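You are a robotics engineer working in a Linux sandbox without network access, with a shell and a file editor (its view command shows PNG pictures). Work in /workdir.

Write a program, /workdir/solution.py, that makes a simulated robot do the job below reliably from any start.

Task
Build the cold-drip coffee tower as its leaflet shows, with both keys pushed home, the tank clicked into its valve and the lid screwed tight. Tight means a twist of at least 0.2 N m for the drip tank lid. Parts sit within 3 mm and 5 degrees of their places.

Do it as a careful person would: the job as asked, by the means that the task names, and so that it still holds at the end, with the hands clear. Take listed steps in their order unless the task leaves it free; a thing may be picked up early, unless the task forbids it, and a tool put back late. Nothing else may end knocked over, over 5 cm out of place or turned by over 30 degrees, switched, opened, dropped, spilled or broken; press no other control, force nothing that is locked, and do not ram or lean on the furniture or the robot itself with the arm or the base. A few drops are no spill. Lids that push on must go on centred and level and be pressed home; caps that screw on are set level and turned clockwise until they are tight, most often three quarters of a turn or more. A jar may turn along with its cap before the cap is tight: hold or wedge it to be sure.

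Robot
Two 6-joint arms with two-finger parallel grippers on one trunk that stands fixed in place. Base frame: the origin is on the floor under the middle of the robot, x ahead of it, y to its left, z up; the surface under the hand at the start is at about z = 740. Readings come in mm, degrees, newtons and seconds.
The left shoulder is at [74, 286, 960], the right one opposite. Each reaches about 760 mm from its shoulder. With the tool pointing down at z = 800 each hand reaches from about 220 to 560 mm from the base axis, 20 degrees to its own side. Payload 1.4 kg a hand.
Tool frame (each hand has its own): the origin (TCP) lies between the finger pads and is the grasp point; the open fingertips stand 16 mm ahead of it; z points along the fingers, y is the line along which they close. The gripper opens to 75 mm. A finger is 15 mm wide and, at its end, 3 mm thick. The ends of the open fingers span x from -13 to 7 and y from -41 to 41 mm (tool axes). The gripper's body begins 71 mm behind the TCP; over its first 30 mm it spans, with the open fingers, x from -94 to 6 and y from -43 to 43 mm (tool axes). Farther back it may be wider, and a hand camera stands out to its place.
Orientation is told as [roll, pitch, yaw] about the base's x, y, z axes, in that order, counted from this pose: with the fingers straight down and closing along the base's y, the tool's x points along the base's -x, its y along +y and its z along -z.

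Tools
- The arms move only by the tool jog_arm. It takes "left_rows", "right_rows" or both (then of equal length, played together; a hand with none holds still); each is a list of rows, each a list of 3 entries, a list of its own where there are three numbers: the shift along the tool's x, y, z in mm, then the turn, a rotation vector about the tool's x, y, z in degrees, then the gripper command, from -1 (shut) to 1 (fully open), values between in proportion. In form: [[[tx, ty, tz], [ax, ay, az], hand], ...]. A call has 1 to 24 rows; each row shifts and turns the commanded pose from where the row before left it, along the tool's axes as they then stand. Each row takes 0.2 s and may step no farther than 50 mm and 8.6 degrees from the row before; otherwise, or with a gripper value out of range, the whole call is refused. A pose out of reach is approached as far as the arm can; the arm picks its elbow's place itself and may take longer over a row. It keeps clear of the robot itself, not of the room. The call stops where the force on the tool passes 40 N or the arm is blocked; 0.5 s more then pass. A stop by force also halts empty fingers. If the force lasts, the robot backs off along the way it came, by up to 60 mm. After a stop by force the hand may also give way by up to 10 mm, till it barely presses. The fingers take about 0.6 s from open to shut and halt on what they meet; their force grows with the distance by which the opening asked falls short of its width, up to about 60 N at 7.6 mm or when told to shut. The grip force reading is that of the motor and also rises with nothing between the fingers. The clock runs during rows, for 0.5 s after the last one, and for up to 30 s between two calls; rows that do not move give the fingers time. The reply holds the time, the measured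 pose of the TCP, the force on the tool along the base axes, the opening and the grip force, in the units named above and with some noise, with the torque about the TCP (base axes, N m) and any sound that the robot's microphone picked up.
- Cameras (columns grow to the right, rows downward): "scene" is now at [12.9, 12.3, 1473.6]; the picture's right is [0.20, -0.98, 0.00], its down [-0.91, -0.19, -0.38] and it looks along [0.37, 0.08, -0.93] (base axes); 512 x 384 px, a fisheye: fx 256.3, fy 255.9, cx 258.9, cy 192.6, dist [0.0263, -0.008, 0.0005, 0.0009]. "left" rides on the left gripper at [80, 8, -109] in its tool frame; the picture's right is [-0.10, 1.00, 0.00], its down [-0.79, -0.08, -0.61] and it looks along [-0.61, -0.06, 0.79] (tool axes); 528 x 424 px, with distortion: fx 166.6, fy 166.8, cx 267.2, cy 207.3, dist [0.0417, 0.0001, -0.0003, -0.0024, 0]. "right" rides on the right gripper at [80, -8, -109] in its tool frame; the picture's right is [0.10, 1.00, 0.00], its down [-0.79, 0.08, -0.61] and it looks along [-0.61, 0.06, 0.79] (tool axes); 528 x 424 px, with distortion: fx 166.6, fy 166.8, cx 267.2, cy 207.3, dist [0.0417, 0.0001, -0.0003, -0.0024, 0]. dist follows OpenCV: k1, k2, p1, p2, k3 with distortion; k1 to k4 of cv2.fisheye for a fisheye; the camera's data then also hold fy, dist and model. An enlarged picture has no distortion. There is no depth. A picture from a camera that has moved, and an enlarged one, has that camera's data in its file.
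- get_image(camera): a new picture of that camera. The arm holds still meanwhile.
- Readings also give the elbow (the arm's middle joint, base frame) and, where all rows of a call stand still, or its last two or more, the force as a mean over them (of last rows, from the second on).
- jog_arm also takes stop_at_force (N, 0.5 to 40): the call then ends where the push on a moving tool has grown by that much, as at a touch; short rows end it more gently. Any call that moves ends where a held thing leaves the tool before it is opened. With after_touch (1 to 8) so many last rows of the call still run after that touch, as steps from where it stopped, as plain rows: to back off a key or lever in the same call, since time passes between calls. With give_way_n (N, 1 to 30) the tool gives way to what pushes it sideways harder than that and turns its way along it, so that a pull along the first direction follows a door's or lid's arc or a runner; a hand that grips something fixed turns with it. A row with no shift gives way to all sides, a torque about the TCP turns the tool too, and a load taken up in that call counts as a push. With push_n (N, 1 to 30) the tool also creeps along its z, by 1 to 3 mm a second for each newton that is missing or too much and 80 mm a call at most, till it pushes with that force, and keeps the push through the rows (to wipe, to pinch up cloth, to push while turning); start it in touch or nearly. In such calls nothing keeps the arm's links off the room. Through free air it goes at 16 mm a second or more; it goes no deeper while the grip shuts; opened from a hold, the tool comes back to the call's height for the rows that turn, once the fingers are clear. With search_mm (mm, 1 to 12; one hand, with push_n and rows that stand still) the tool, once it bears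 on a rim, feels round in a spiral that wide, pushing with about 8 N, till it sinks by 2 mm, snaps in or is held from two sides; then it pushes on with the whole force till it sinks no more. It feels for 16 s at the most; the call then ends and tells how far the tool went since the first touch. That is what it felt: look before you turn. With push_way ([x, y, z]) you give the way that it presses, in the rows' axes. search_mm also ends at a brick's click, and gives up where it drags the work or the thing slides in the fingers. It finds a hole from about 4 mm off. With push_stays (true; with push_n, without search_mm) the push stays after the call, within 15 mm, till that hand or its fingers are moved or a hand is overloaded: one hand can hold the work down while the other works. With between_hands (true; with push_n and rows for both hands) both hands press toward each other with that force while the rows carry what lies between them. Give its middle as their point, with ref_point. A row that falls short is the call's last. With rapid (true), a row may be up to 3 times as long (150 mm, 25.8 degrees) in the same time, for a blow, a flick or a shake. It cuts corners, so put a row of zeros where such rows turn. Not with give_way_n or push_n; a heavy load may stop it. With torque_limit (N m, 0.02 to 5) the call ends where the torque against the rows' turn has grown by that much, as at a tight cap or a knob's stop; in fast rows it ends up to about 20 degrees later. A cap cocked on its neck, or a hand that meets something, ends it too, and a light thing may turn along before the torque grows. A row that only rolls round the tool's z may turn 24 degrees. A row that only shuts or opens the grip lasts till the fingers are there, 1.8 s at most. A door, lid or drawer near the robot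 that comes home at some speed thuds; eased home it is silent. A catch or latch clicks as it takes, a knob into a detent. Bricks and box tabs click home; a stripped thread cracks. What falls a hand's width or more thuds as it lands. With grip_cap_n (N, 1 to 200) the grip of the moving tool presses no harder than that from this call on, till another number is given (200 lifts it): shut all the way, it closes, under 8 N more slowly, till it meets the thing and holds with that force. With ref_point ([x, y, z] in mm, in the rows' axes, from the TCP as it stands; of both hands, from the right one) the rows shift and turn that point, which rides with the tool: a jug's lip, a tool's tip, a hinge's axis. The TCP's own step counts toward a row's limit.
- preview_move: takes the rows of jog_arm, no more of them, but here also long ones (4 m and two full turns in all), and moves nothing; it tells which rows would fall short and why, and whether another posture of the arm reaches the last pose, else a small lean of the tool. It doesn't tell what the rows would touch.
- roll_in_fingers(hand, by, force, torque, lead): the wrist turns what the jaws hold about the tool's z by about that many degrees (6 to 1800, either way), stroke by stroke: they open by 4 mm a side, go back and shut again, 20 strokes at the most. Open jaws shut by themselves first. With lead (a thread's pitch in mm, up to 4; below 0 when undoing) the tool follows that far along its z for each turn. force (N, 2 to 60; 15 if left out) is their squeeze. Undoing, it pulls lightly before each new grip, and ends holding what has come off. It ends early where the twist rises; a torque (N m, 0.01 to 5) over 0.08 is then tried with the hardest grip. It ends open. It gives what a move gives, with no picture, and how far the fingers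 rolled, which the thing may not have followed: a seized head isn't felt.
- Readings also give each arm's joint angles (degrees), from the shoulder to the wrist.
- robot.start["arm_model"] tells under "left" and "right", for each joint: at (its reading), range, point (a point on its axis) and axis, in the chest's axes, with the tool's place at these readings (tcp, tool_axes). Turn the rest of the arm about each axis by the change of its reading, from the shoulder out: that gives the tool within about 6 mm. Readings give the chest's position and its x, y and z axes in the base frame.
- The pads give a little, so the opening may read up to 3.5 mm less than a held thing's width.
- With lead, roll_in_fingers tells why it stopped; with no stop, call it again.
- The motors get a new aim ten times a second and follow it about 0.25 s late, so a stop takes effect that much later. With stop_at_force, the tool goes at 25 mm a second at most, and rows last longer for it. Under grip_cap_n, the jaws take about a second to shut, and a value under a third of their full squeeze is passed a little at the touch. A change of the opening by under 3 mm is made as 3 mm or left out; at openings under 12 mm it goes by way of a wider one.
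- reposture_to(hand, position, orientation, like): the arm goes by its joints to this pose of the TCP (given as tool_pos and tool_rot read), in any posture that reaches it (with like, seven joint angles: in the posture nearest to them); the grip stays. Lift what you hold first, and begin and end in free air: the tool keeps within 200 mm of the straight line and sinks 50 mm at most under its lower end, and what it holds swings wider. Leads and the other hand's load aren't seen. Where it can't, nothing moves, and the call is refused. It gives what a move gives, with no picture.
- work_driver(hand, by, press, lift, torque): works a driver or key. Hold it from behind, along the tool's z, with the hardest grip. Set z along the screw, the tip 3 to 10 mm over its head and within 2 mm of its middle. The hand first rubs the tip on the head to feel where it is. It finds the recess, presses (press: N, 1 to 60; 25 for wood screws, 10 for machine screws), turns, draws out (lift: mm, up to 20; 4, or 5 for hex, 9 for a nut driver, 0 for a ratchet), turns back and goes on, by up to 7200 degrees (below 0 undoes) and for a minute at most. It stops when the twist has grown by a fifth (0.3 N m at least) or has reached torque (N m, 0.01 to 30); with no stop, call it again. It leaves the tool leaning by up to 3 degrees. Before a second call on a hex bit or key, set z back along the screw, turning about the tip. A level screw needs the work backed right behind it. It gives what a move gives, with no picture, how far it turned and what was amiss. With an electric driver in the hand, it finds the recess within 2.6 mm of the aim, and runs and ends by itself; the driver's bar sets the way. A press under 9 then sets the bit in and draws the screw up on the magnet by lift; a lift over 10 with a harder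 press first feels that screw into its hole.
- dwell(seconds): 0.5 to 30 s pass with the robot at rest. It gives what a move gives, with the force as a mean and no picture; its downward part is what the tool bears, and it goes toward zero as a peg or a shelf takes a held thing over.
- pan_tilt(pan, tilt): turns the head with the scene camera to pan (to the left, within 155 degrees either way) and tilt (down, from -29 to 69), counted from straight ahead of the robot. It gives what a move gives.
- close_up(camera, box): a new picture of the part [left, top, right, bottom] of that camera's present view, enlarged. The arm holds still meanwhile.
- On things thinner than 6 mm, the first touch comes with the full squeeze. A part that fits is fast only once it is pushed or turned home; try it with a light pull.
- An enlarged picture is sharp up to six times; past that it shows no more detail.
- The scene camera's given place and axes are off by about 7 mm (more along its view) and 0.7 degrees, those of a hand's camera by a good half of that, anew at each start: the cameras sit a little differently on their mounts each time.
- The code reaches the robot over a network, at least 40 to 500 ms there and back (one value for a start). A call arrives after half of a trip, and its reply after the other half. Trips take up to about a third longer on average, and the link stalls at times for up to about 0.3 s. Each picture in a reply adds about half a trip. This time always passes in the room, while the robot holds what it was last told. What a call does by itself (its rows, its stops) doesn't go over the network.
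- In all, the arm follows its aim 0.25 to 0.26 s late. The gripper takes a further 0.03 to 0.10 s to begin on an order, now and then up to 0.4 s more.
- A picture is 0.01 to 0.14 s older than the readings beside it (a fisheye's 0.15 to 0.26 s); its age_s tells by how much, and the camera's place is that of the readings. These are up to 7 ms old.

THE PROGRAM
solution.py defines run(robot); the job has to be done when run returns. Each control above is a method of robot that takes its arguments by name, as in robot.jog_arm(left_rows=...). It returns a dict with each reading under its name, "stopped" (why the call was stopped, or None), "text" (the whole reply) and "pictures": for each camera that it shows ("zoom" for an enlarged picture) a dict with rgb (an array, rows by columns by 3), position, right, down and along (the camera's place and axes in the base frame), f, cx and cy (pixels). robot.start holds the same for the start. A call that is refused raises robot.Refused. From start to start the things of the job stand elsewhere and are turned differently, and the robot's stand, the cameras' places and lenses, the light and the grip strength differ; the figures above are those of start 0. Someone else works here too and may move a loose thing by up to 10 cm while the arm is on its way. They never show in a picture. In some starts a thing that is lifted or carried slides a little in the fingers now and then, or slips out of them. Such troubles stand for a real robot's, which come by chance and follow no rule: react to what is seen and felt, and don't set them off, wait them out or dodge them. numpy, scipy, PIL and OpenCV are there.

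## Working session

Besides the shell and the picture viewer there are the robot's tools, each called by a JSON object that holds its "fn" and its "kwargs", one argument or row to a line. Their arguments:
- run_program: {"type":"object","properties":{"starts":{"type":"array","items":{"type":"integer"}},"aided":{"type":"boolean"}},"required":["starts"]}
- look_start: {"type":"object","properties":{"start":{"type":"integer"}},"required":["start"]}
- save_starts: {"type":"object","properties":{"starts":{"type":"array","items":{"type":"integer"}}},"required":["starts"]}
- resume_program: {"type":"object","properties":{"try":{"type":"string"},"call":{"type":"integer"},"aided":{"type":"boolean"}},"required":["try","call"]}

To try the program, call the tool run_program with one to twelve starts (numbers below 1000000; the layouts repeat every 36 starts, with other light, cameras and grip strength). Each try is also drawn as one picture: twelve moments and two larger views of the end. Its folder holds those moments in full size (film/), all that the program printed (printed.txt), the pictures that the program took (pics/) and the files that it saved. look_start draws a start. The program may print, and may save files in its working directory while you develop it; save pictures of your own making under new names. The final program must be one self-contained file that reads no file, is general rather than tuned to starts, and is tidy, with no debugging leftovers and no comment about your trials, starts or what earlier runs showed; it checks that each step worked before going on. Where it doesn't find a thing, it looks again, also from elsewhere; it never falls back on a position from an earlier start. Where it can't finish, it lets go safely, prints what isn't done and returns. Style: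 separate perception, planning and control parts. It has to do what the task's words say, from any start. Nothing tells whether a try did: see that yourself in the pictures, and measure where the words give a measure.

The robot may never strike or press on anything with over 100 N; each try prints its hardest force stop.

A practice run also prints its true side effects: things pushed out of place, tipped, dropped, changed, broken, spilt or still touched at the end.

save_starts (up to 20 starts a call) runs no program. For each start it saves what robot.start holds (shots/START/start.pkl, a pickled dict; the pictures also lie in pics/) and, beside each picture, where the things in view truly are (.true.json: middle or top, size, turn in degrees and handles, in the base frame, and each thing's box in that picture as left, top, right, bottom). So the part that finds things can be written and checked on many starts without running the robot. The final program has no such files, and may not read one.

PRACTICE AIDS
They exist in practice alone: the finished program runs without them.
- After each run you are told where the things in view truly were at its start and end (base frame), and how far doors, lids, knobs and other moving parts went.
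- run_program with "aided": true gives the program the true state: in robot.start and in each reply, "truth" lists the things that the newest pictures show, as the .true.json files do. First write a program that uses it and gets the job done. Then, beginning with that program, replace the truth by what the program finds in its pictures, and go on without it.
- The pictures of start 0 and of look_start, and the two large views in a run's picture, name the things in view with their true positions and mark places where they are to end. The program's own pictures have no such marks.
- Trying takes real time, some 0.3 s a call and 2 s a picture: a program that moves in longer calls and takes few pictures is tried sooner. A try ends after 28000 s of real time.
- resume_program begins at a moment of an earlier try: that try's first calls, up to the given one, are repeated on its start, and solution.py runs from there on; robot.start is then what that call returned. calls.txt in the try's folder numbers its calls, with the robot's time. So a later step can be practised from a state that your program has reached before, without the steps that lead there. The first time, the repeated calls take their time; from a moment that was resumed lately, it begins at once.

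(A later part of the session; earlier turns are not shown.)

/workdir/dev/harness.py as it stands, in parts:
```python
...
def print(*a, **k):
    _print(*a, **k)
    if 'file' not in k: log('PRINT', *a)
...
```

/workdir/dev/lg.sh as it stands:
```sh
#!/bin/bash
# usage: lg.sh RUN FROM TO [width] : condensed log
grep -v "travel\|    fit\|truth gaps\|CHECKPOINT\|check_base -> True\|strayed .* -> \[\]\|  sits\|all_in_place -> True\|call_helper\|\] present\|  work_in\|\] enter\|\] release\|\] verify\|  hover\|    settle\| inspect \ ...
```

```bash
cd /workdir; sed -n '/^\[674\]/,/^\[693\] PRINT/p' runs/026_start0/log.txt | grep -v "    fit" | cut -c1-170; awk '$1>=677 && $1<=691' runs/026_start0/q.txt | awk '{printf "%s n%s aim %.1f %.1f %.1f %.1f %.1f %.1f q %.1f %.1f %.1f %.1f %.1f %.1f F %.1f %.1f %.1f\n",$1,$4,$5,$6,$7,$8,$9,$10,$11,$12,$13,$14,$15,$16,$17,$18,$19}'; echo; echo START2; dev/lg.sh 026_start2 12 15 170 | sed -n '/watch_with/,/review/p' | head -24; echo START7; dev/lg.sh 026_start7 12 15 150 | grep -v "check_grip\|sight\|close_in" | head -90
```

```text
[674]  let_go left 26.20 [-0.5  0.1  0.8] base -> None (3.9s) openings 25.9 74.9
[674] release -> None (7.1s) off 0.0 aside [0. 0. 0.] turn [0. 0. 0.] lead [-0.2  0.  -0.7  0.4 -0.1  0.1] F [-0.4  0.5  0.6]
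[677]   inspect [left,right] key [upright,upright,narrow shelf] [ 427.7   94.7 1002.5] 65 -> 0.69 (2.6s) 
[677]  inspect -> 0.69 (2.6s) off 16.5 aside [-0.  -0.1  1.4] turn [-1.9  0.5  0.1] lead [-0.2  0.  -0.7  0.4 -0.1  0.1] F [-0.4  0.5  0.6]
[677] verify -> None (2.6s) off 16.5 aside [-0.  -0.1  1.4] turn [-1.9  0.5  0.1] lead [-0.2  0.  -0.7  0.4 -0.1  0.1] F [-0.4  0.5  0.6]
[679]  travel right [-66.1  11.8  91.6  76.7  90.   -6.1] 75.00 -> None (5.5s) 
[680]  travel left [28.7 11.1 75.1 61.7 96.5 13.4] 54 -> None (1.7s) 
[682]  inspect [left] key [upright,upright,narrow shelf] [430.5 107.4 998.5] 60 -> 0.71 (1.7s) 
[690]  settle left P[ 433.6  117.  1027.2] [ 0.  0. 10.] -> 6.22 (13.9s) 
[691]     shut left 45 -> 10.6 43.0
[692] SOUND heard: thud
[693]  squeeze_home Seat TROUBLE the key is not home
[693] PRINT seating the key: the key is not home
679 n30 aim -66.1 11.8 91.6 76.7 90.0 -6.1 q -66.2 11.5 92.5 75.3 89.9 -5.8 F -0.2 0.8 -0.1
680 n7 aim 28.7 11.1 75.1 61.7 96.5 13.4 q 28.7 11.3 74.8 62.6 97.0 13.3 F -0.4 1.0 0.3
683 n9 aim 27.7 13.8 80.7 53.5 96.0 12.4 q 28.2 12.8 79.7 54.2 97.0 12.4 F -0.1 0.3 4.4
684 n1 aim 27.5 14.6 80.9 53.5 95.5 12.4 q 27.9 12.6 80.2 53.3 96.9 12.3 F -1.2 0.1 4.5
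685 n1 aim 27.4 15.1 81.3 53.5 95.0 12.4 q 27.6 12.8 80.2 52.7 96.5 11.9 F -3.7 1.0 5.1
686 n1 aim 27.7 15.2 82.2 53.5 95.0 12.4 q 27.9 12.6 80.8 51.9 96.6 12.0 F -3.8 3.9 5.0
687 n1 aim 27.9 15.1 83.2 53.5 95.0 12.4 q 28.0 12.5 81.1 51.6 96.9 11.9 F -0.1 -0.4 9.4
688 n1 aim 28.2 15.0 84.3 53.5 95.0 12.4 q 28.2 12.1 81.8 51.0 97.2 11.6 F -1.1 1.3 8.6
689 n1 aim 28.4 14.8 85.3 53.5 95.0 12.4 q 28.3 11.7 82.6 50.3 97.6 11.5 F -4.4 1.4 8.3
690 n1 aim 28.7 14.7 86.1 53.5 95.0 12.4 q 28.6 11.2 83.5 49.9 97.8 11.3 F 0.3 1.0 12.2
691 n5 aim 28.7 14.7 86.1 53.5 95.0 12.4 q 28.7 11.2 83.3 49.2 97.2 11.8 F -1.0 0.9 10.5

START2
[494] watch_with right -> True off 43.7 aside [-0. -1.7 -2.2] turn [0.5 0.1 -0.4] F [1. 2. -0.2]
[497] gauge 28 -> [0.63,0.80] off 45.8 aside [-0. -2.6 0.2] turn [0.3 5.9 -0.5] F [1. 2. -0.2]
[501] gauge 28 -> [0.65,0.83] off 30.2 aside [-0. 1. 0.6] turn [-0. 0.6 -0.1] F [-1.9 -1.6 1.7]
[503] settle left P[371.8 -127.3 1018.5] [37.6 1.3 -9.4] 0.70 [0. 1. 0.] -> 0.61 
[509] advance 12 1.00 -> False off 16.8 aside [-0. -1.2 0.5] turn [-0.2 0.3 -0. ] F [-2.2 -0.9 2.4]
[510] stir 1.50 1.00 off 16.4 aside [-0. -1.4 0.5] turn [0. 0.4 -0.5] F [-3.1 -0.7 2.8]
[511] advance 12 1.00 -> False off 16.1 aside [-0. -1.5 0.6] turn [0. 0.5 -0.4] F [-3. -2. 2.2]
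[512] stir 3.00 1.00 off 14.2 aside [-0. -0.8 -0.1] turn [-0.1 0.1 -0.3] F [-2.7 -3.6 1.7]
[514] advance 12 1.00 -> True off 12.8 aside [-0. -0.1 0.8] turn [-0.4 0.5 -0.3] F [-0.3 0.8 -0.5]
[518] let_go left 28.40 [-0. 0.7 0.7] base openings 28.1 74.7
[521] inspect -> 0.46 off 9.0 aside [-0. -0.8 -0.2] turn [0.2 -2.2 -1.1] F [-0.3 -0. -0.3]
[534] settle right P[373.3 -92. 1027.2] [0. 0. 10.] -> 2.91 
[535] shut right 45 -> 11.5 40.7
[537] SOUND heard: thud
[537] squeeze_home Seat TROUBLE the key is not home
[537] PRINT seating the key: the key is not home
[548] strayed [TableMap] -> [key] 
[548] look_for_lost TableMap 
[548] review 
START7
[477] ===== 12 seating the key
[484] pick -> Hold(right t52 w16@[16.8 0. 20.7] c1.6 o36) 
[491] shut right 40 -> 15.4 32.4
[493] pick key Hold(right t52 w16@[16.8 0. 20.7] c1.6 o36) openings 74.9 15.4
[493] fetch key Purpose -> Hold(right t52 w17@[21.1 -0.3 18.6] c2.4 o29) openings 74.9 15.4
[497] watch_with left -> True off 49.0 aside [0. 1.5 -0.8] turn [0.9 -5.1 -1.2] F [0.3 1.3 -0.9]
[500] gauge 28 -> [0.48,0.82] off 52.1 aside [0. 2.6 1.7] turn [1.4 -0.7 -1.4] F [0.3 1.3 -0.9]
[504] gauge 28 -> [0.56,0.55] off 46.6 aside [0. 2.6 4.1] turn [0.7 0.5 -0.6] F [-1.5 0.5 -0.7]
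[511] settle right P[421. -17.9 1017.8] [-14.7 -1.2 42.7] 0.70 [0.1 1. 0. ] -> 0.97 
[512] advance 12 1.00 -> False off 40.2 aside [0. 1.1 6.9] turn [0.3 2.8 -1.3] F [-2.5 -0.9 2. ]
[513] stir 1.50 1.00 off 43.3 aside [0. -0.7 5.5] turn [0.6 1.1 -0.5] F [-0.9 -0. -1.3]
[514] advance 12 1.00 -> False off 43.5 aside [0. -0.6 5.5] turn [0.6 1.1 -0.4] F [-0.2 0.2 -0.1]
[515] stir 3.00 1.00 off 43.8 aside [0. -1.4 4. ] turn [0.3 0.7 0.2] F [-0.2 -0.9 -0.4]
[516] advance 12 1.00 -> False off 43.8 aside [0. -1.2 4. ] turn [0.3 0.6 0.1] F [-0.8 0.8 -0.2]
[520] gauge 28 -> [0.56,0.41] off 42.2 aside [0. -1.6 8.9] turn [1.4 3.5 -0.8] F [-3. 1.2 -0.1]
[524] gauge 28 -> [0.51,0.56] off 44.2 aside [0. -0.5 9.9] turn [0.7 1.1 -1. ] F [-1. -0.9 -0.3]
[531] settle right P[420.9 -19.5 1017.8] [-14.9 -1. 44.2] 0.70 [0.1 1. 0. ] -> 1.10 
[532] advance 12 1.00 -> False off 39.7 aside [0. 0.1 9.1] turn [0.9 2.7 -1.2] F [-3.6 0.3 -0.1]
[533] stir 1.50 1.00 off 43.3 aside [0. -0.6 6.1] turn [0.7 1.2 -0.4] F [-2.4 0.4 -0.3]
[534] advance 12 1.00 -> False off 43.5 aside [0. -0.4 6.1] turn [0.7 1.2 -0.5] F [-0.1 -0.6 0.2]
[535] stir 3.00 1.00 off 44.2 aside [0. -0.8 3.5] turn [0.2 0.6 -0.2] F [0.1 -1.6 0.7]
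[536] advance 12 1.00 -> False off 44.1 aside [0. -1. 3.6] turn [0.3 0.6 -0.1] F [-1.1 -0.6 0.4]
[540] gauge 28 -> [0.51,0.56] off 46.0 aside [0. -1.6 6.8] turn [0.5 0.1 -1.7] F [-2.6 0.2 -0.9]
[544] gauge 28 -> [0.54,0.56] off 44.1 aside [0. -1.9 6.5] turn [1.6 0.7 -0.9] F [-3.5 1.8 -1.4]
[551] settle right P[421.1 -18.8 1018.2] [-16.1 -0.9 43.2] 0.70 [0.1 1. 0. ] -> 1.04 
[552] advance 12 1.00 -> False off 39.1 aside [0. -0.1 7.4] turn [0.5 2.5 -1.1] F [-2. -3.6 2.6]
[553] stir 1.50 1.00 off 42.3 aside [0. -1. 5.8] turn [0.6 1.3 -0.4] F [-1.4 -1.2 1.1]
[554] advance 12 1.00 -> False off 42.6 aside [0. -0.8 5.8] turn [0.7 1.2 -0.3] F [-0.4 -0.7 1.4]
[555] stir 3.00 1.00 off 43.3 aside [0. -1.8 3.6] turn [0.4 0.6 -0. ] F [-0.1 -3. 1.3]
[556] advance 12 1.00 -> False off 43.3 aside [0. -1.6 4.1] turn [0.4 0.6 -0.1] F [-1.4 -1.4 0.6]
[560] gauge 28 -> [0.51,0.47] off 41.5 aside [0. -3.4 6.9] turn [0.8 3.5 -1.2] F [-3.6 3.1 -1.7]
[560] enter 28 TROUBLE the key does not go in
[561] withdraw off 49.7 aside [0. 1.2 5.5] turn [0.3 0.8 -0.3] F [0.8 -0.7 1.5]
[561] PRINT seating the key: the key does not go in
[574] look_for_lost TableMap 
[574] review 
[574] fetch key Purpose -> Hold(right t52 w17@[25.5 0.3 20.1] c4.3 o29) openings 74.9 15.4
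[579] watch_with left -> True off 53.4 aside [0. 3.4 0.4] turn [-0.3 -4. -1.6] F [0.2 1.1 -0.6]
[582] gauge 28 -> [0.46,0.84] off 58.7 aside [0. 3.5 2.8] turn [-0.2 0.2 -1.5] F [0.2 1.1 -0.6]
[586] gauge 28 -> [0.47,0.68] off 41.8 aside [0. 2.6 4.6] turn [0.7 1.6 -1. ] F [-3.7 2.7 -1.4]
[593] settle right P[426.5 -16.1 1017. ] [-14.9 -1.5 42.5] 0.70 [0.1 1. 0. ] -> 1.14 
[594] advance 12 1.00 -> False off 36.7 aside [0. 0.5 5.1] turn [0.5 1.7 -0.8] F [-4.5 1.8 -0.3]
[595] stir 1.50 1.00 off 39.0 aside [0. 0.5 4.9] turn [0.4 1.2 -0.3] F [-1.1 0.3 0. ]
[596] advance 12 1.00 -> False off 39.1 aside [0. 0.7 5.1] turn [0.4 1.2 -0.4] F [-0.6 -1.9 0.5]
[597] stir 3.00 1.00 off 40.0 aside [0. -0.9 4.3] turn [0.4 0.8 0.1] F [-1.4 1.5 -1.5]
[598] advance 12 1.00 -> False off 40.0 aside [0. -0.9 4.2] turn [0.4 0.8 0.1] F [-1.1 2.4 -0.8]
[602] gauge 28 -> [0.37,0.69] off 43.6 aside [0. -0.5 4.6] turn [0.7 0.4 -0.5] F [-0.8 -1.2 0.5]
[606] gauge 28 -> [0.55,0.73] off 46.7 aside [0. 0.3 8.2] turn [1.4 1.3 -0.9] F [-1.8 0.5 0.4]
[613] settle right P[426.5 -16.6 1018.1] [-14.5 -1.1 43.5] 0.70 [0.1 1. 0. ] -> 0.92 
[614] advance 12 1.00 -> False off 41.0 aside [0. 0.5 10.7] turn [1.1 2.9 -1.4] F [-3.5 -2.1 3. ]
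[615] stir 1.50 1.00 off 44.4 aside [0. 0.7 5.8] turn [0.3 1.3 -0.5] F [-0.4 -0.6 0. ]
[616] advance 12 1.00 -> False off 45.0 aside [0. 1. 6.3] turn [0.2 1.2 -0.6] F [-0.5 -3.1 1.7]
[617] stir 3.00 1.00 off 45.5 aside [0. 0.6 5.4] turn [0.3 0.7 -0.2] F [-0.6 -1.6 1.5]
[618] advance 12 1.00 -> False off 45.7 aside [0. 0.8 5.5] turn [0.3 0.8 -0.3] F [-1.5 -0.1 0.5]
[622] gauge 28 -> [0.49,0.77] off 48.1 aside [0. -0.3 6.3] turn [0.7 1.1 -1.4] F [-3.8 2.8 -1. ]
[626] gauge 28 -> [0.51,0.75] off 46.4 aside [0. -0.2 6.2] turn [1.4 1.5 -1.6] F [-4.5 2.2 -0.2]
[633] settle right P[426.2 -16.6 1017.9] [-15.5 -1.5 43.1] 0.70 [0.1 1. 0. ] -> 1.03 
[634] advance 12 1.00 -> False off 40.9 aside [0. 1. 7.2] turn [0.9 2.7 -1.3] F [-5.4 1.3 -0.8]
[635] stir 1.50 1.00 off 44.5 aside [0. 0.9 6.3] turn [0.3 1.3 -0.5] F [-3.4 4.8 -3.2]
[636] advance 12 1.00 -> False off 44.5 aside [0. 0.9 6.2] turn [0.3 1.2 -0.4] F [-0.9 -1.7 1.2]
[637] stir 3.00 1.00 off 45.2 aside [0. -0.2 4.9] turn [0.1 0.8 -0. ] F [-1.2 -1.8 1.6]
[638] advance 12 1.00 -> False off 45.2 aside [0. -0.2 5. ] turn [0.1 0.8 -0. ] F [-2.3 0.4 1. ]
[642] gauge 28 -> [0.48,0.68] off 45.3 aside [0. -1.5 5. ] turn [1. -0.2 -1.8] F [-3.7 0.8 -0.5]
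[642] enter 28 TROUBLE the key does not go in
[643] withdraw off 49.3 aside [0. 0.2 3.2] turn [0. 0.7 -0. ] F [-0.4 -0.3 0.3]
[643] PRINT seating the key: the key does not go in
[656] look_for_lost TableMap 
[656] review 
[656] fetch key Purpose -> Hold(right t49 w17@[21.4 -0.1 19.5] c6.8 o29) openings 74.9 15.4
[661] watch_with left -> True off 49.5 aside [0. 3.5 0.9] turn [-0.3 -1.2 -1. ] F [0.4 -0.6 0.2]
[664] gauge 28 -> [0.43,0.63] off 58.0 aside [0. 3.5 2.6] turn [-0.7 1.6 -1. ] F [0.4 -0.6 0.2]
[668] gauge 28 -> [0.47,0.65] off 45.2 aside [0. 3.6 3.9] turn [0.1 1.1 -1.2] F [-3.4 0.3 0.6]
[675] settle right P[433.1 -12.4 1018.1] [-15.5 -1.4 42.6] 0.70 [0.1 1. 0. ] -> 1.86 
[676] advance 12 1.00 -> False off 39.1 aside [0. 2.7 4.5] turn [-0.3 2.9 -1.4] F [-2.3 -6.1 4. ]
[677] stir 1.50 1.00 off 42.6 aside [0. 1.1 5.4] turn [0.2 1.2 -0.6] F [-0.8 -1.4 -0.2]
[678] advance 12 1.00 -> False off 43.0 aside [0. 0.9 5.8] turn [0.2 1.3 -0.5] F [-0.4 -2.1 1.2]
[679] stir 3.00 1.00 off 43.6 aside [0. -0.8 4.5] turn [0.2 0.9 0. ] F [-2.7 5. -2.7]
[680] advance 12 1.00 -> False off 43.7 aside [0. -0.7 3.8] turn [0.2 0.9 0. ] F [-2.2 2.9 -1.4]
[684] gauge 28 -> [0.51,0.53] off 44.5 aside [0. -0.9 7.7] turn [0.8 6.3 -0.4] F [-2.5 0.9 -0.3]
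[688] gauge 28 -> [0.48,0.64] off 44.5 aside [0. 0.2 10.3] turn [1.6 -0.2 -1.5] F [-2. -0.9 0.3]
[694] settle right P[432.9 -15. 1018.1] [-15.9 -1.4 45.1] 0.70 [0.1 1. 0. ] -> 0.36 
[695] advance 12 1.00 -> False off 40.6 aside [0. -0.4 8.3] turn [1.1 2.9 -1.5] F [-5.9 3.3 -0.7]
[696] stir 1.50 1.00 off 44.2 aside [0. -0.6 6. ] turn [0.6 1.3 -0.5] F [-1.6 -0.6 1.4]
[697] advance 12 1.00 -> False off 44.7 aside [0. -0.5 6.2] turn [0.6 1.3 -0.5] F [-1.5 -0.9 1. ]
[698] stir 3.00 1.00 off 45.4 aside [0. -1. 4.4] turn [0.3 0.8 0. ] F [1.6 -5.4 2. ]
[699] advance 12 1.00 -> False off 45.5 aside [0. -1. 4.8] turn [0.3 0.9 0. ] F [-0.8 -0.1 -0.8]
[703] gauge 28 -> [0.50,0.59] off 44.6 aside [0. -1.1 8.4] turn [1.6 -0.2 -1. ] F [-2.5 0.5 -0.1]
[707] gauge 28 -> [0.47,0.61] off 44.3 aside [0. -0.9 8.8] turn [0.7 2.8 -1.3] F [-3.1 2.2 -1.6]
[714] settle right P[433. -14.9 1017.9] [-17.4 -1.1 44.4] 0.70 [0.1 1. 0. ] -> 1.09 
[715] advance 12 1.00 -> False off 38.8 aside [0. 0.1 7.4] turn [0.6 2.7 -1. ] F [-4. -2.7 1.7]
```

```bash
cd /workdir; cat src/60_driver.py; grep -n "key\|ASTRIDE" src/20_shapes.py src/35_scene.py src/55_grasps.py
```

```text
# =============================================================================
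# Control: moving the arms
# =============================================================================

NONE = np.zeros(3)


class Driver:
    """Moves the arms, and keeps the scene's arms up to date with the readings.

    An arm's aim is the joint angles that its motors are told. The joints are springs, so the aim must lie beyond
    the wanted angles by the strain of whatever the hand carries or presses with.
    """

    FRICTION = 0.17

    def __init__(self, robot, scene):
        self.robot, self.scene, self.clicks = robot, scene, 0
        self.note(robot.start)
        self.aim = {arm: arm.q for arm in scene.arms}
        self.asked = {arm: OPEN for arm in scene.arms}

    def note(self, reply):
        self.reply = reply
        self.clicks += any(sound in reply['text'] for sound in ('click', 'snap'))
        for arm in self.scene.arms:
            arm.note(Pose(reply[arm.name + '_tool_pos'], tool_axes(*reply[arm.name + '_tool_rot'])),
                     reply[arm.name + '_opening'])

    def play(self, aims, **options):
        """Runs each arm through its list of aims, one a row; says whether they got to the end."""
        arms = list(aims)

        def steps(before, after):
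            return [arm.forward(a).step_to(arm.forward(b)) for arm, a, b in zip(arms, before, after)]

        way = [np.array([self.aim[arm] for arm in arms])]
        for aim in np.stack([aims[arm] for arm in arms], axis=1):
            last = way[-1]
            count = math.ceil(max(max(norm(s[:3]) / 46, norm(s[3:]) / 8.1, 1) for s in steps(last, aim)))
            way += [last + (aim - last) * (k + 1) / count for k in range(count)]
        for part in np.array_split(np.arange(1, len(way)), math.ceil((len(way) - 1) / 24)):
            rows = {arm.name + '_rows': [[s[:3].tolist(), s[3:].tolist(), 2 * self.asked[arm] / OPEN - 1] for s in own]
                    for arm, own in zip(arms, zip(*[steps(way[k - 1], way[k]) for k in part]))}
            self.note(self.robot.jog_arm(**rows, **options))
            stopped = self.reply['stopped'] or 'out of reach' in self.reply['text']
            self.aim.update(zip(arms, [arm.q for arm in arms] if stopped else way[part[-1]]))
            if stopped:
                return False
        return True

    def burden(self, arm, q):
        """The strain that it takes to carry what the hand holds."""
        return sum((arm.strain(q, Z * WEIGHTS[part.name], arm.tool.pose.local(part.world()(part.shape.middle)))
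                    for part in self.scene.carried(arm.grip)), np.zeros(6))

    @staticmethod
    def angles(arm, pose):
        q = arm.solve(pose)
        if joint_room(q) < 0:
            raise Trouble('a pose is out of reach')
        return q

    def aim_for(self, arm, pose, force=NONE, point=NONE, torque=NONE):
        """The aim that keeps the tool at a pose while it presses with a force at a point of it."""
        q = self.angles(arm, pose)
        return q + self.burden(arm, q) + arm.strain(q, force, point, torque)

    def travel(self, arm, goal, opening=None):
        """Goes round everything to these joint angles."""
        arm.untrim()
        widest = arm.opening if opening is None else max(opening, arm.opening)
        if opening is not None:
            self.asked[arm] = opening
        router = Router(self.scene, arm, widest)
        steps = router.steps(router.route(arm.q, goal))
        if not self.play({arm: [q + self.burden(arm, q) for q in steps + [goal] * 2]}):
            raise Trouble('the %s arm was stopped on its way' % arm.name)

    def travel_to(self, arm, pose, opening=None):
        arm.untrim()
        self.travel(arm, self.angles(arm, pose), opening)

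    def park(self, arm):
        """Takes an arm out of the way and out of the head camera's view."""
        q = arm.inverse(Pose((170, 560 * arm.side, 980), tool_axes(0, 0, 60 * arm.side)))
        if np.abs(q - arm.q).max() > 4:
            self.travel(arm, q, None if arm.held else OPEN)

    def line(self, arm, start, goal, pace):
        """The angles along a straight way between two poses, by so many mm a row."""
        step = start.step_to(goal)
        count = math.ceil(max(norm(step[:3]) / pace, 3 * norm(step[3:]) / pace, 1))
        return [self.angles(arm, start.toward(goal, (k + 1) / count)) for k in range(count)]

    def glide(self, arm, *poses, pace=8.0):
        """Goes straight from pose to pose."""
        way = [arm.q]
        for start, goal in zip((arm.tool.pose,) + poses, poses):
            way += self.line(arm, start, goal, pace)
        aims = [q + self.burden(arm, q) + self.FRICTION * np.clip((q - last) / 0.1, -1, 1) for last, q in zip(way, way[1:])]
        return self.play({arm: aims + aims[-1:] * 2})

    def lean(self, aims, rows=3, **options):
        """Changes the aims of these arms smoothly."""
        return self.play({arm: np.linspace(self.aim[arm], aim, rows + 1)[1:] for arm, aim in aims.items()}, **options)

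    def relax(self, *arms, carrying=True):
        """Stops pressing, and stops carrying too if something else has taken the weight."""
        self.lean({arm: arm.q + carrying * self.burden(arm, arm.q) for arm in arms}, 2)

    def settle(self, arm, pose, point=NONE, within=0.5, loose=None, rounds=7):
        """Works against the joints' friction till a point of the tool is where it is in a pose; tells what is left.

        Along the direction loose, three times as much is let pass. The wrist sticks and jumps, so it is left alone
        if it can be.
        """
        goal = self.angles(arm, pose)
        for turn in range(rounds + 1):
            miss = pose(point) - arm.tool.pose(point)
            left = norm(miss if loose is None else miss - loose * (loose @ miss) * 2 / 3)
            wrist = np.where(np.abs(goal - arm.q) > 0.7, 0.6 * (goal - arm.q), 0.0) * (0, 0, 0, turn < 2, turn < 2, turn < 2)
            if turn == rounds or left < within and not wrist.any():
                return left
            slopes = np.array([arm.place(arm.q + d)(point) - arm.place(arm.q)(point) for d in 0.1 * np.eye(6)]).T / 0.1
            change = np.r_[np.linalg.lstsq(slopes[:, :3], 0.7 * miss - slopes @ wrist, rcond=0.05)[0], 0, 0, 0]
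            self.play({arm: [self.aim[arm] + np.clip(change + wrist, -1.5, 1.5)]})

    def open(self, arm, opening):
        self.asked[arm] = opening
        self.play({arm: [self.aim[arm]] * 2})

    def shut(self, arm, force):
        self.asked[arm] = 0.0
        self.play({arm: [self.aim[arm]] * 5}, grip_cap_n=force)
src/20_shapes.py:145:def key_shape():
src/20_shapes.py:205:    'key': key_shape(),
src/20_shapes.py:211:           'chamber': 'glass', 'filter': 'steel', 'spreader': 'red', 'narrow shelf': 'wood', 'key': 'pale',
src/20_shapes.py:214:           'spreader': 0.2, 'narrow shelf': 0.45, 'key': 0.05, 'valve': 0.4, 'tank': 0.9, 'lid': 0.2}
src/20_shapes.py:222:         'key': [STANDING, rx(90), rx(-90), LYING], 'valve': [STANDING, LYING, ry(68), UPTURNED],
src/35_scene.py:29:            [Seat('key', ['upright', 'narrow shelf'], (side * (SLOT_X - 1), 0, 258.3), [28], 90 - 90 * side, -side * X, 10)
src/35_scene.py:42:    step = 15 if SHAPES[kind].round else 360 if kind == 'key' else 180
src/55_grasps.py:72:def key_grasps():
src/55_grasps.py:97:    'wide shelf': shelf_grasps(58), 'narrow shelf': shelf_grasps(44), 'key': key_grasps()}.items()}
src/55_grasps.py:104:# The open fingers astride a key's head and its upright, just over the shank, in the axes of the key when it is home.
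src/55_grasps.py:105:ASTRIDE = [tip_pinch(np.array([10, -sign * 3 * sind(lean), 11]), sign * X, -Z, -lean, 46, 0, spare=8)
src/55_grasps.py:151:            self.reached[arm, grasp] = sorted(holds, key=lambda h: h.cost)
src/55_grasps.py:189:            cost, hold.opening, hold.away = min(options, key=lambda o: o[0])
src/55_grasps.py:221:        return min((h for h in holds if h is not None and arm in self.arms), key=lambda h: h.cost, default=None)
src/55_grasps.py:229:        for bound, arm, grasp in sorted(bounds, key=lambda b: b[0]):
src/55_grasps.py:235:                found = sorted(found + [(first.cost + last.cost + grasp.cost, arm, grasp)], key=lambda f: f[0])
src/55_grasps.py:274:        for cost, q, pose in sorted(options, key=lambda o: o[0])[:60]:
src/55_grasps.py:333:        for cost, meeting, giver, take in sorted(options, key=lambda o: o[0])[:1500]:
src/55_grasps.py:388:        return sorted(places, key=lambda p: p[0])
src/55_grasps.py:394:    nearest = sorted((p for p in scene.loose() if p is not part), key=lambda p: norm(p.pose.p - part.pose.p))[:4]
src/55_grasps.py:439:    return min(options, key=lambda o: o[0])[1:]
```

```bash
cd /workdir; sed -n 145,160p src/20_shapes.py; sed -n 12,40p src/35_scene.py; sed -n 8,40p src/55_grasps.py; sed -n 72,80p src/55_grasps.py; sed -n 100,110p src/55_grasps.py; grep -n "FINGERS\b" -A6 src/30_robot.py | head -30; ls runs/026_start0/fits | grep -E "^06(7|8)"; ls runs/026_start7/fits | grep -E "^0(49|50)"
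```

```text
def key_shape():
    """The shank points along -x."""
    shape = Shape([box((7, 21), (-8, 8), (0, 22)), box((-20, 7), (-4.6, 4.6), (0, 8.4))], spacing=1.5)
    shape.prism(rectangle(14, 16, x=14), 0, 22)
    return shape.prism([(7, 4.65), (-17, 4.65), (-21, 3), (-21, -3), (-17, -4.65), (7, -4.65)], 0, 8.4)


def with_rings(shape, radius, *heights):
    """Adds lines round a glass, whose far halves show through it."""
    for z in heights:
        shape.circle(radius + 0.1, z, UPRIGHT_SIDE, (-1, 0), THIN_LINE)
    return shape


def carafe_shape():
    shape = Shape([drum((29, 0), (29, 50), (21, 63)), drum((21, 63), (21, 72))], glass=True)

    def __init__(self, kind, hosts, place, rims, turn=0.0, way=-Z, short=0.0):
        self.kind, self.hosts, self.pose = kind, hosts, Pose(place, rz(turn))
        self.rims, self.depth, self.way, self.short = rims, rims[0], way, short
        self.part, self.fast = None, False


def tower_seats():
    """The seats, step by step as the leaflet shows them; those of one step may be filled in any order."""
    return [[Seat('carafe', ['base'], 16 * Z, [8])],
            [Seat('funnel', ['carafe'], 80 * Z, [8])],
            [Seat('upright', ['base'], (side * SLOT_X, 0, 5.5), [18.5], 90) for side in (1, -1)],
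            [Seat('wide shelf', ['upright'], 127.2 * Z, [154.3, 120.3])],
            [Seat('chamber', ['wide shelf'], 117.2 * Z, [20])],
            [Seat('filter', ['chamber', 'upright'], 140.2 * Z, [57], short=5)],
            [Seat('spreader', ['chamber', 'filter', 'upright'], 190.2 * Z, [24], short=4)],
            [Seat('narrow shelf', ['upright'], 247.5 * Z, [34])],
            [Seat('key', ['upright', 'narrow shelf'], (side * (SLOT_X - 1), 0, 258.3), [28], 90 - 90 * side, -side * X, 10)
             for side in (1, -1)],
            [Seat('valve', ['narrow shelf'], 231.5 * Z, [26], short=3)],
            [Seat('tank', ['valve', 'narrow shelf'], 261.5 * Z, [14])]]


def lid_seat():
    """The lid's place in the tank's axes, where it lies before it is turned."""
    return Seat('lid', ['tank'], 91 * Z, [5])


def symmetries(kind):
    """A pose of the tool in a part's axes, the width that it closes on, and how poor a hold it gives.

    A grasp that a hand truly has is never quite the planned one; it is allowed so much less room as its slack.
    """

    def __init__(self, pose, width, cost=0.0, slack=0.0, spare=OPEN):
        self.pose, self.width, self.cost, self.slack, self.spare = pose, width, cost, slack, spare
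        self.hand = np.vstack([at(shape.corners) for at, shape in hand_pieces(1, Pose(), width)])

    def opening(self, spare):
        return min(OPEN, self.width + min(spare, self.spare))


def pinch(centre, closing, approach, width, bite, cost):
    """The grasp that has the point centre between the fingers, so far ahead of the TCP."""
    R = np.c_[np.cross(closing, approach), closing, approach]
    return Grasp(Pose(np.asarray(centre, float) - R[:, 2] * bite, R), width, cost + 0.12 * max(bite, 0))


def tip_pinch(floor, closing, down, lean, width, cost, spare=OPEN):
    """A grasp that leans about its closing axis, with the fingertips just short of the point floor."""
    grasp = pinch(floor, closing, rot(closing * lean) @ down, width, 0, cost + min(1.0, (lean / 40) ** 2))
    tips = grasp.pose(FINGERS[0].corners[FINGERS[0].corners[:, 2] > 0] * (1, 0, 1))
    deepest = tips[np.argsort(-tips @ down)[:4]].mean(0)
    grasp.spare = spare
    grasp.pose.p += floor - deepest - down * ((tips @ down).max() - deepest @ down + 0.3)
    return grasp


def round_grasps(width, heights, best_tilt=20, cost=0.0):
    tilts = [-45, -30, -15, 0, 15, 30, 45, 54, 62, 70, 80, 90, 105, 120, 135, 150, 180, -150, -135, -105, -90, -75]
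    return [pinch(Z * height, Y, ry(-tilt) @ -Z, width, bite, cost + 0.3 * rank + min(2.0, (wrap(tilt - best_tilt) / 70) ** 2))
            for rank, height in enumerate(heights) for tilt in tilts for bite in (0, 5, 9)]
def key_grasps():
    grasps = []
    for sign, lean in itertools.product((1, -1), (-30, -15, 0, 15, 30, 42, 52, 65, 80)):
        ahead = 4 * sind(lean)
        grasps.append(tip_pinch(np.array([14, -sign * ahead, 9.2]), sign * X, -Z, -lean, 14, 1.5))
        grasps.append(tip_pinch(np.array([14 + sign * ahead, 0, 5]), sign * Y, -Z, -lean, 16, 0))
    for sign, side, lean in itertools.product((1, -1), (1, -1), (0, 30)):
        grasps.append(tip_pinch(np.array([14, 8 * side, 11]), sign * Z, side * Y, -lean, 22, 2))
    return grasps
FROM_THE_SIDE = [pinch(Z * height, Y, ry(-tilt) @ -Z, 58, bite, cost) for bite in (0, 5) for height, tilt, cost in (
    (33, 85, 1.5), (33, 90, 0.3), (33, 97, 0.0), (38, 97, 0.3), (33, 105, 0.3), (38, 105, 0.3))]
FROM_THE_TOP = [pinch(Z * 17, Y, -Z, 58, 0, 0.0)]

# The open fingers astride a key's head and its upright, just over the shank, in the axes of the key when it is home.
ASTRIDE = [tip_pinch(np.array([10, -sign * 3 * sind(lean), 11]), sign * X, -Z, -lean, 46, 0, spare=8)
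           for sign in (1, -1) for lean in (-15, 0, 15, 30, 42, 52, 60)]


# =============================================================================
# Planning: getting a part into a hand that can use it
42:FINGERS = [finger_shape(1), finger_shape(-1)]
43-PALMS = {side: palm_shape(side) for side in (1, -1)}
44-LIMBS = [limb_shape((0, 0, 0, 45), (0, 0, UPPER_ARM, 45)),
45-         limb_shape((0, 0, 0, 42), (60, 0, FOREARM_RISE, 38), (FOREARM, 0, FOREARM_RISE, 38)),
46-         limb_shape((0, 0, 0, 36), (60, 0, -WRIST, 36), (0, 0, -WRIST, 30))]
47-
48-# The room that the robot keeps free round its beam, its head's mast and the arms' posts.
--
73:        self.fingers = [Frame(Pose(), self.tool, shape, name + ' finger') for shape in FINGERS]
74-        self.limbs = [Frame(Pose(), None, shape, name + ' limb') for shape in LIMBS]
75-        self.lens = np.array([80.0, 8.0 * self.side, -109.0])
76-        self.q, self.lag = None, np.zeros(6)
77-        self.reading, self.opening, self.held, self.spare = Pose(), OPEN, None, OPEN
78-        self.learn(self.USUAL.copy(), np.diag(self.DOUBT ** 2))
79-
0677_inspect_326.jpg
0682_inspect_327.jpg
0493_best_of_241.jpg
0493_best_of_242.jpg
0493_best_of_243.jpg
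0493_best_of_244.jpg
0493_best_of_245.jpg
0493_best_of_246.jpg
0495_best_of_247.jpg
0495_best_of_248.jpg
0495_best_of_249.jpg
0495_best_of_250.jpg
0495_best_of_251.jpg
0495_best_of_252.jpg
0500_gauge_253.jpg
0504_gauge_254.jpg
```

```bash
cd /workdir; python3 - <<'E'
import cv2,glob,numpy as np
fs=[sorted(glob.glob('runs/026_start0/fits/0682*'))[-1],sorted(glob.glob('runs/026_start2/fits/052[4-7]*'))[-1],sorted(glob.glob('runs/026_start7/fits/0500*'))[-1],sorted(glob.glob('runs/026_start7/fits/0504*'))[-1]]
ims=[cv2.imread(f) for f in fs]
print(fs,[i.shape for i in ims])
ims=[cv2.resize(i,(1300,int(i.shape[0]*1300/i.shape[1]))) for i in ims]
cv2.imwrite('/tmp/m.png',np.vstack(ims))
E
```

```text
['runs/026_start0/fits/0682_inspect_327.jpg', 'runs/026_start2/fits/0526_inspect_264.jpg', 'runs/026_start7/fits/0500_gauge_253.jpg', 'runs/026_start7/fits/0504_gauge_254.jpg'] [(512, 1040, 3), (512, 1040, 3), (512, 1568, 3), (512, 1568, 3)]
```

View /tmp/m.png

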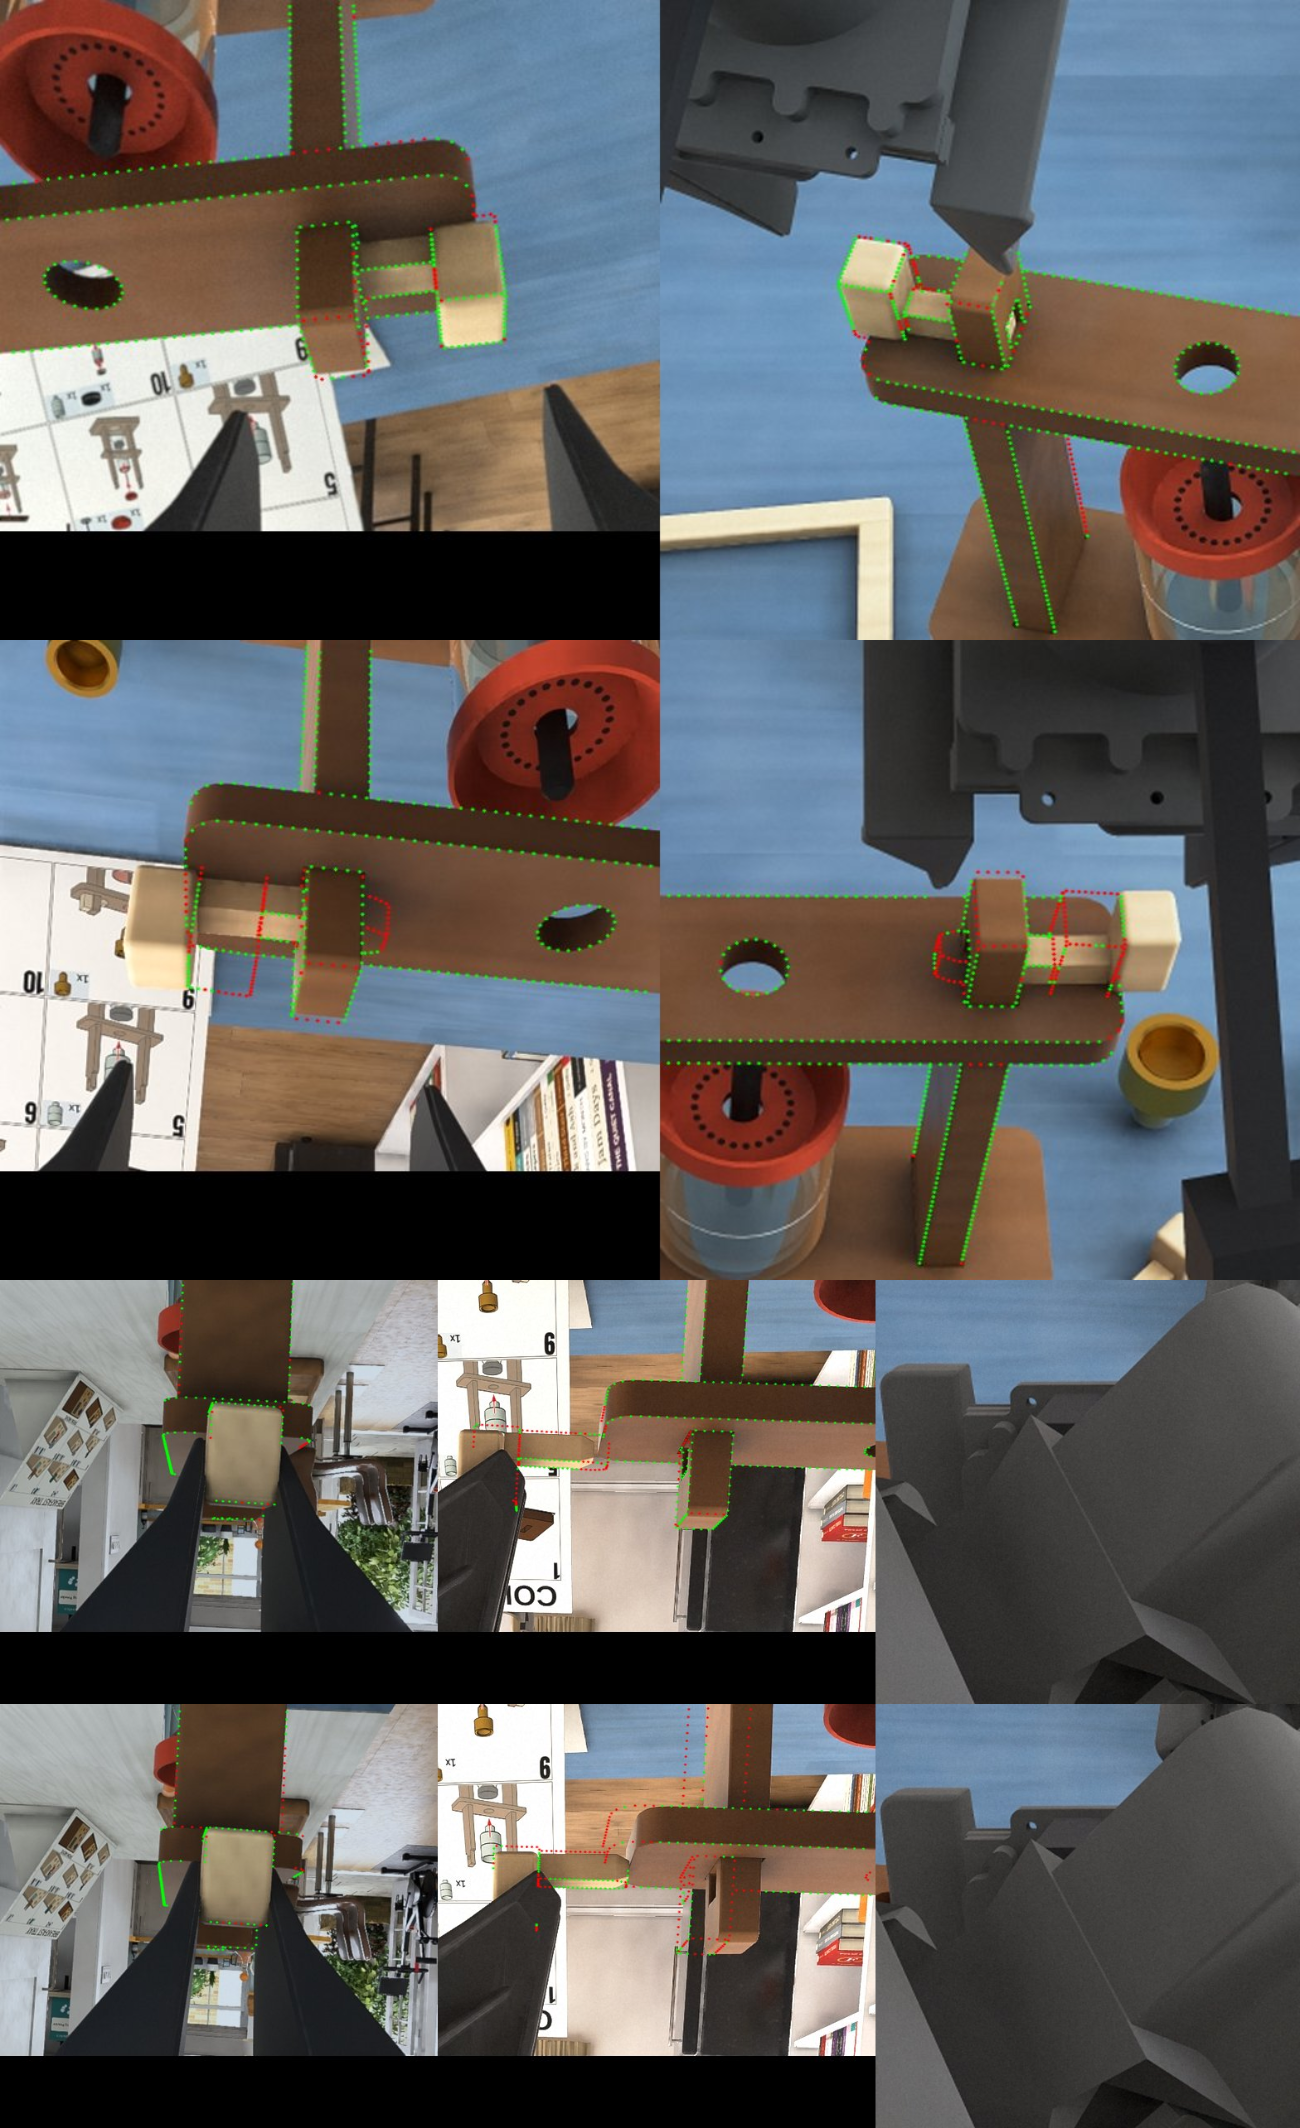

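```bash
cd /workdir; echo START5; dev/lg.sh 026_start5 13 15 130 | grep "pick ->\|pick key\|set_down\|handover\|hand_over" | head -12 | cut -c1-110; echo START1; dev/lg.sh 026_start1 12 14 110 | grep "fetch\|gauge\|PRINT" | head -8; dev/lg.sh 026_start1 15 16 130 | grep -v "check_grip\|sight\|close_in\|stopover\|pick\|look_for\|review" | head -32; echo START8; dev/lg.sh 026_start8 14 15 150 | grep -v "check_grip\|sight" | head -24
```

```text
START5
[533] handover [[1.69,right,Grasp],[1.77,left,Grasp],[1.86,left,Grasp],[1.97,right,Grasp]] 
[533] pick -> Hold(right t0 w14@[14. -0.5 25.5] c0.2 o34) 
[545] pick key Hold(right t0 w14@[14. -0.5 25.5] c0.2 o34) openings 74.9 13.0
[545] handover [[0.00,right,Grasp]] 
[553] set_down key Hold(right t3 w14@[12.7 -2.5 24.9] c0.1 o34) openings 74.9 33.8
[553] handover [[0.60,left,Grasp],[0.71,right,Grasp],[0.92,left,Grasp],[1.21,right,Grasp]] 
[553] pick -> Hold(left t15 w16@[16.6 0. 22.6] c0.5 o36) 
[567] pick key Hold(left t15 w16@[16.6 0. 22.6] c0.5 o36) openings 15.1 74.5
[567] handover [[0.00,left,Grasp]] 
[574] set_down key Hold(left t15 w16@[16.3 -0. 18.7] c1.8 o36) openings 36.0 74.5
[574] handover [[0.61,left,Grasp],[0.71,right,Grasp],[0.92,left,Grasp],[1.06,right,Grasp]] 
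[574] pick -> Hold(left t15 w16@[16.6 0. 22.6] c0.5 o36) 
START1
[528] fetch key Purpose -> Hold(right t42 w16@[20.5 -0.4 21.9] c1.7 o28) openings 74.8 15.1
[536] gauge 28 -> [0.54,0.74] off 56.4 aside [0. -2.5 3.6] turn [0.3 1.3 -0.3] F [-0.9 0.5 0.2]
[540] gauge 28 -> [0.59,0.54] off 44.1 aside [0. -1.4 6.4] turn [0.7 0.1 -0.6] F [-3.4 1. -0.2]
[556] gauge 28 -> [0.60,0.53] off 45.4 aside [0. -4.3 7.7] turn [0.9 1.8 -0.1] F [-2.1 0.6 -1.2]
[560] gauge 28 -> [0.59,0.63] off 47.6 aside [0. -4.4 10.7] turn [0.8 1.1 -0.4] F [-2.3 0.4 -1.2]
[576] gauge 28 -> [0.55,0.63] off 47.4 aside [0. -4.5 6.8] turn [1.6 0.9 -1.1] F [-0.9 -0.5 0.9]
[580] gauge 28 -> [0.51,0.63] off 47.4 aside [0. -4.5 7.9] turn [1.3 1.5 -0.3] F [-2.4 -0.3 -0.1]
[596] gauge 28 -> [0.54,0.57] off 48.7 aside [0. -7.2 6. ] turn [0.4 1.1 -1.6] F [-3.8 2.2 -0.4]
[1129] ===== 15 screwing the lid on
[1146] shut left 45 -> 55.7 39.9
[1148] fetch tank Purpose -> Hold(left t97 w57@[-4. -0. 36.1] c2.4 o69) openings 55.7 75.1
[1160] shut right 35 -> 58.0 31.9
[1162] fetch lid Purpose -> Hold(right t1 w59@[0.7 1.6 17.4] c0.0 o75) openings 55.7 58.0
[1172] gauge 5 -> [0.61,0.69] off 25.7 aside [-1.5 0.4 0. ] turn [-1.1 -1.2 -0.6] F [-0.2 1. -0.1]
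[1172] gauge 5 -> [0.61,0.69] off 25.7 aside [-1.5 0.4 0. ] turn [-1.1 -1.2 -0.6] F [-0.2 1. -0.1]
[1175] gauge 5 -> [0.64,0.66] off 10.1 aside [-4.3 1.2 0. ] turn [-0.2 -1. 0.2] F [-0.2 1.6 -0.1]
[1175] gauge 5 -> [0.64,0.66] off 10.1 aside [-4.3 1.2 0. ] turn [-0.2 -1. 0.2] F [-0.2 1.6 -0.1]
[1180] settle right P[313.9 -220.4 927.6] [-0.9 -0.4 17.4] 0.70 [-0.1 0.2 -1. ] -> 0.68 
[1182] advance 2.00 2.00 -> False off 4.4 aside [0.2 -0.4 0. ] turn [-0.5 -0.4 0.7] F [-0.2 0.6 2.3]
[1183] stir 1.50 2.00 off 4.0 aside [0.3 0.4 0. ] turn [-0.4 -0.5 0.8] F [-0.2 0.2 1.9]
[1184] advance 2.00 2.00 -> False off 4.1 aside [0.2 0.4 0. ] turn [-0.4 -0.5 0.8] F [-0. 0.2 2.8]
[1185] stir 3.00 2.00 off 4.2 aside [0.2 0.9 0. ] turn [-0.5 -0.5 0.7] F [-0. 0.1 0.4]
[1186] advance 2.00 2.00 -> False off 4.3 aside [0.2 0.9 0. ] turn [-0.4 -0.5 0.6] F [-0. 2.1 1.7]
[1189] gauge 5 -> [0.61,0.69] off 4.9 aside [-0.8 0.2 0. ] turn [-0.5 -1.4 0.6] F [-0.6 -0.5 -1.7]
[1189] gauge 5 -> [0.61,0.69] off 4.9 aside [-0.8 0.2 0. ] turn [-0.5 -1.4 0.6] F [-0.6 -0.5 -1.7]
[1192] gauge 5 -> [0.59,0.66] off 5.5 aside [-0.9 -0. 0. ] turn [-0.4 -1.2 0.6] F [-2. 0.8 -0.7]
[1192] gauge 5 -> [0.59,0.66] off 5.5 aside [-0.9 -0. 0. ] turn [-0.4 -1.2 0.6] F [-2. 0.8 -0.7]
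[1196] settle right P[309.6 -223.6 926.5] [-0.6 -0. 17.5] 0.70 [-0.1 0.2 -1. ] -> 0.68 
[1198] advance 2.00 2.00 -> False off 5.1 aside [-0.2 -0.5 0. ] turn [0.1 -0.4 0.7] F [0.3 -1.4 2.1]
[1199] stir 1.50 2.00 off 5.3 aside [-0.2 -0.3 0. ] turn [-0.2 -0.8 0.5] F [0.4 -2.2 -1.2]
[1200] advance 2.00 2.00 -> False off 5.1 aside [-0. -0.5 0. ] turn [-0.1 -0.7 0.4] F [0.5 -1.1 0.4]
[1201] stir 3.00 2.00 off 5.0 aside [0.6 -0.7 0. ] turn [0. -0.5 0.7] F [-0.2 0.7 1.4]
[1202] advance 2.00 2.00 -> False off 5.1 aside [0.6 -0.6 0. ] turn [0.1 -0.5 0.7] F [-1.2 -0.6 2.1]
[1205] gauge 5 -> [0.57,0.57] off 5.1 aside [-0.7 0.1 0. ] turn [-0.3 -1.5 0.6] F [-1.8 -0.6 -2. ]
[1205] gauge 5 -> [0.57,0.57] off 5.1 aside [-0.7 0.1 0. ] turn [-0.3 -1.5 0.6] F [-1.8 -0.6 -2. ]
[1208] gauge 5 -> [0.57,0.62] off 4.6 aside [-0.6 -0. 0. ] turn [-0.4 -1.6 0.7] F [-1.7 -0.3 -0.8]
[1208] gauge 5 -> [0.57,0.62] off 4.6 aside [-0.6 -0. 0. ] turn [-0.4 -1.6 0.7] F [-1.7 -0.3 -0.8]
[1213] settle right P[309.3 -224.9 926.9] [-0.6 -0.1 18.1] 0.70 [-0.1 0.2 -1. ] -> 0.46 
[1215] advance 2.00 2.00 -> False off 3.9 aside [-0.8 0.1 0. ] turn [0.4 -0.3 0.1] F [0.2 0.7 2.5]
[1216] stir 1.50 2.00 off 4.0 aside [-0.7 0.1 0. ] turn [-0.4 -0.6 0. ] F [-0.4 0.7 0.4]
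START8
[720] ===== 14 seating the valve
[724] pick -> Hold(left t45 w32@[-6.4 0. 43.4] c0.0 o52) 
[733] shut left 30 -> 31.0 26.0
[733] close_in left valve Grasp [-0.5 0.5 0.7] openings 31.0 75.1
[734] STOPPED jog_arm stopped in row 6 (left hand): the held thing left the tool; the commanded pose is now the measured one ['stopped in row 6 (left 
[735] shut left 30 -> 0.0 0.7
[735] pick valve Hold(left t45 w32@[-6.4 0. 43.4] c0.0 o52) TROUBLE the valve slipped out
[735] fetch valve Purpose TROUBLE the valve slipped out
[735] PRINT seating the valve: the valve slipped out
[746] strayed [TableMap] -> [valve] 
[746] look_for_lost TableMap 
[746] review 
[749] pick -> Hold(left t45 w32@[-6.4 0. 43.4] c0.0 o52) 
[756] shut left 30 -> 31.0 27.0
[756] close_in left valve Grasp [-0.5 0.5 0.7] openings 31.0 75.1
[758] pick valve Hold(left t45 w32@[-6.4 0. 43.4] c0.0 o52) openings 31.0 75.1
[758] fetch valve Purpose -> Hold(left t45 w32@[-5.5 -0.7 43.8] c1.6 o44) openings 31.0 75.1
[759] STOPPED jog_arm stopped in row 8 (left hand): the held thing left the tool; the commanded pose is now the measured one ['heard: thud', 'stopped 
[759] SOUND heard: thud
[759] present TROUBLE the left arm was stopped on its way
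[759] PRINT seating the valve: the left arm was stopped on its way
[760] shut left 30 -> 0.0 9.8
[771] strayed [TableMap] -> [valve] 
[771] look_for_lost TableMap 
```

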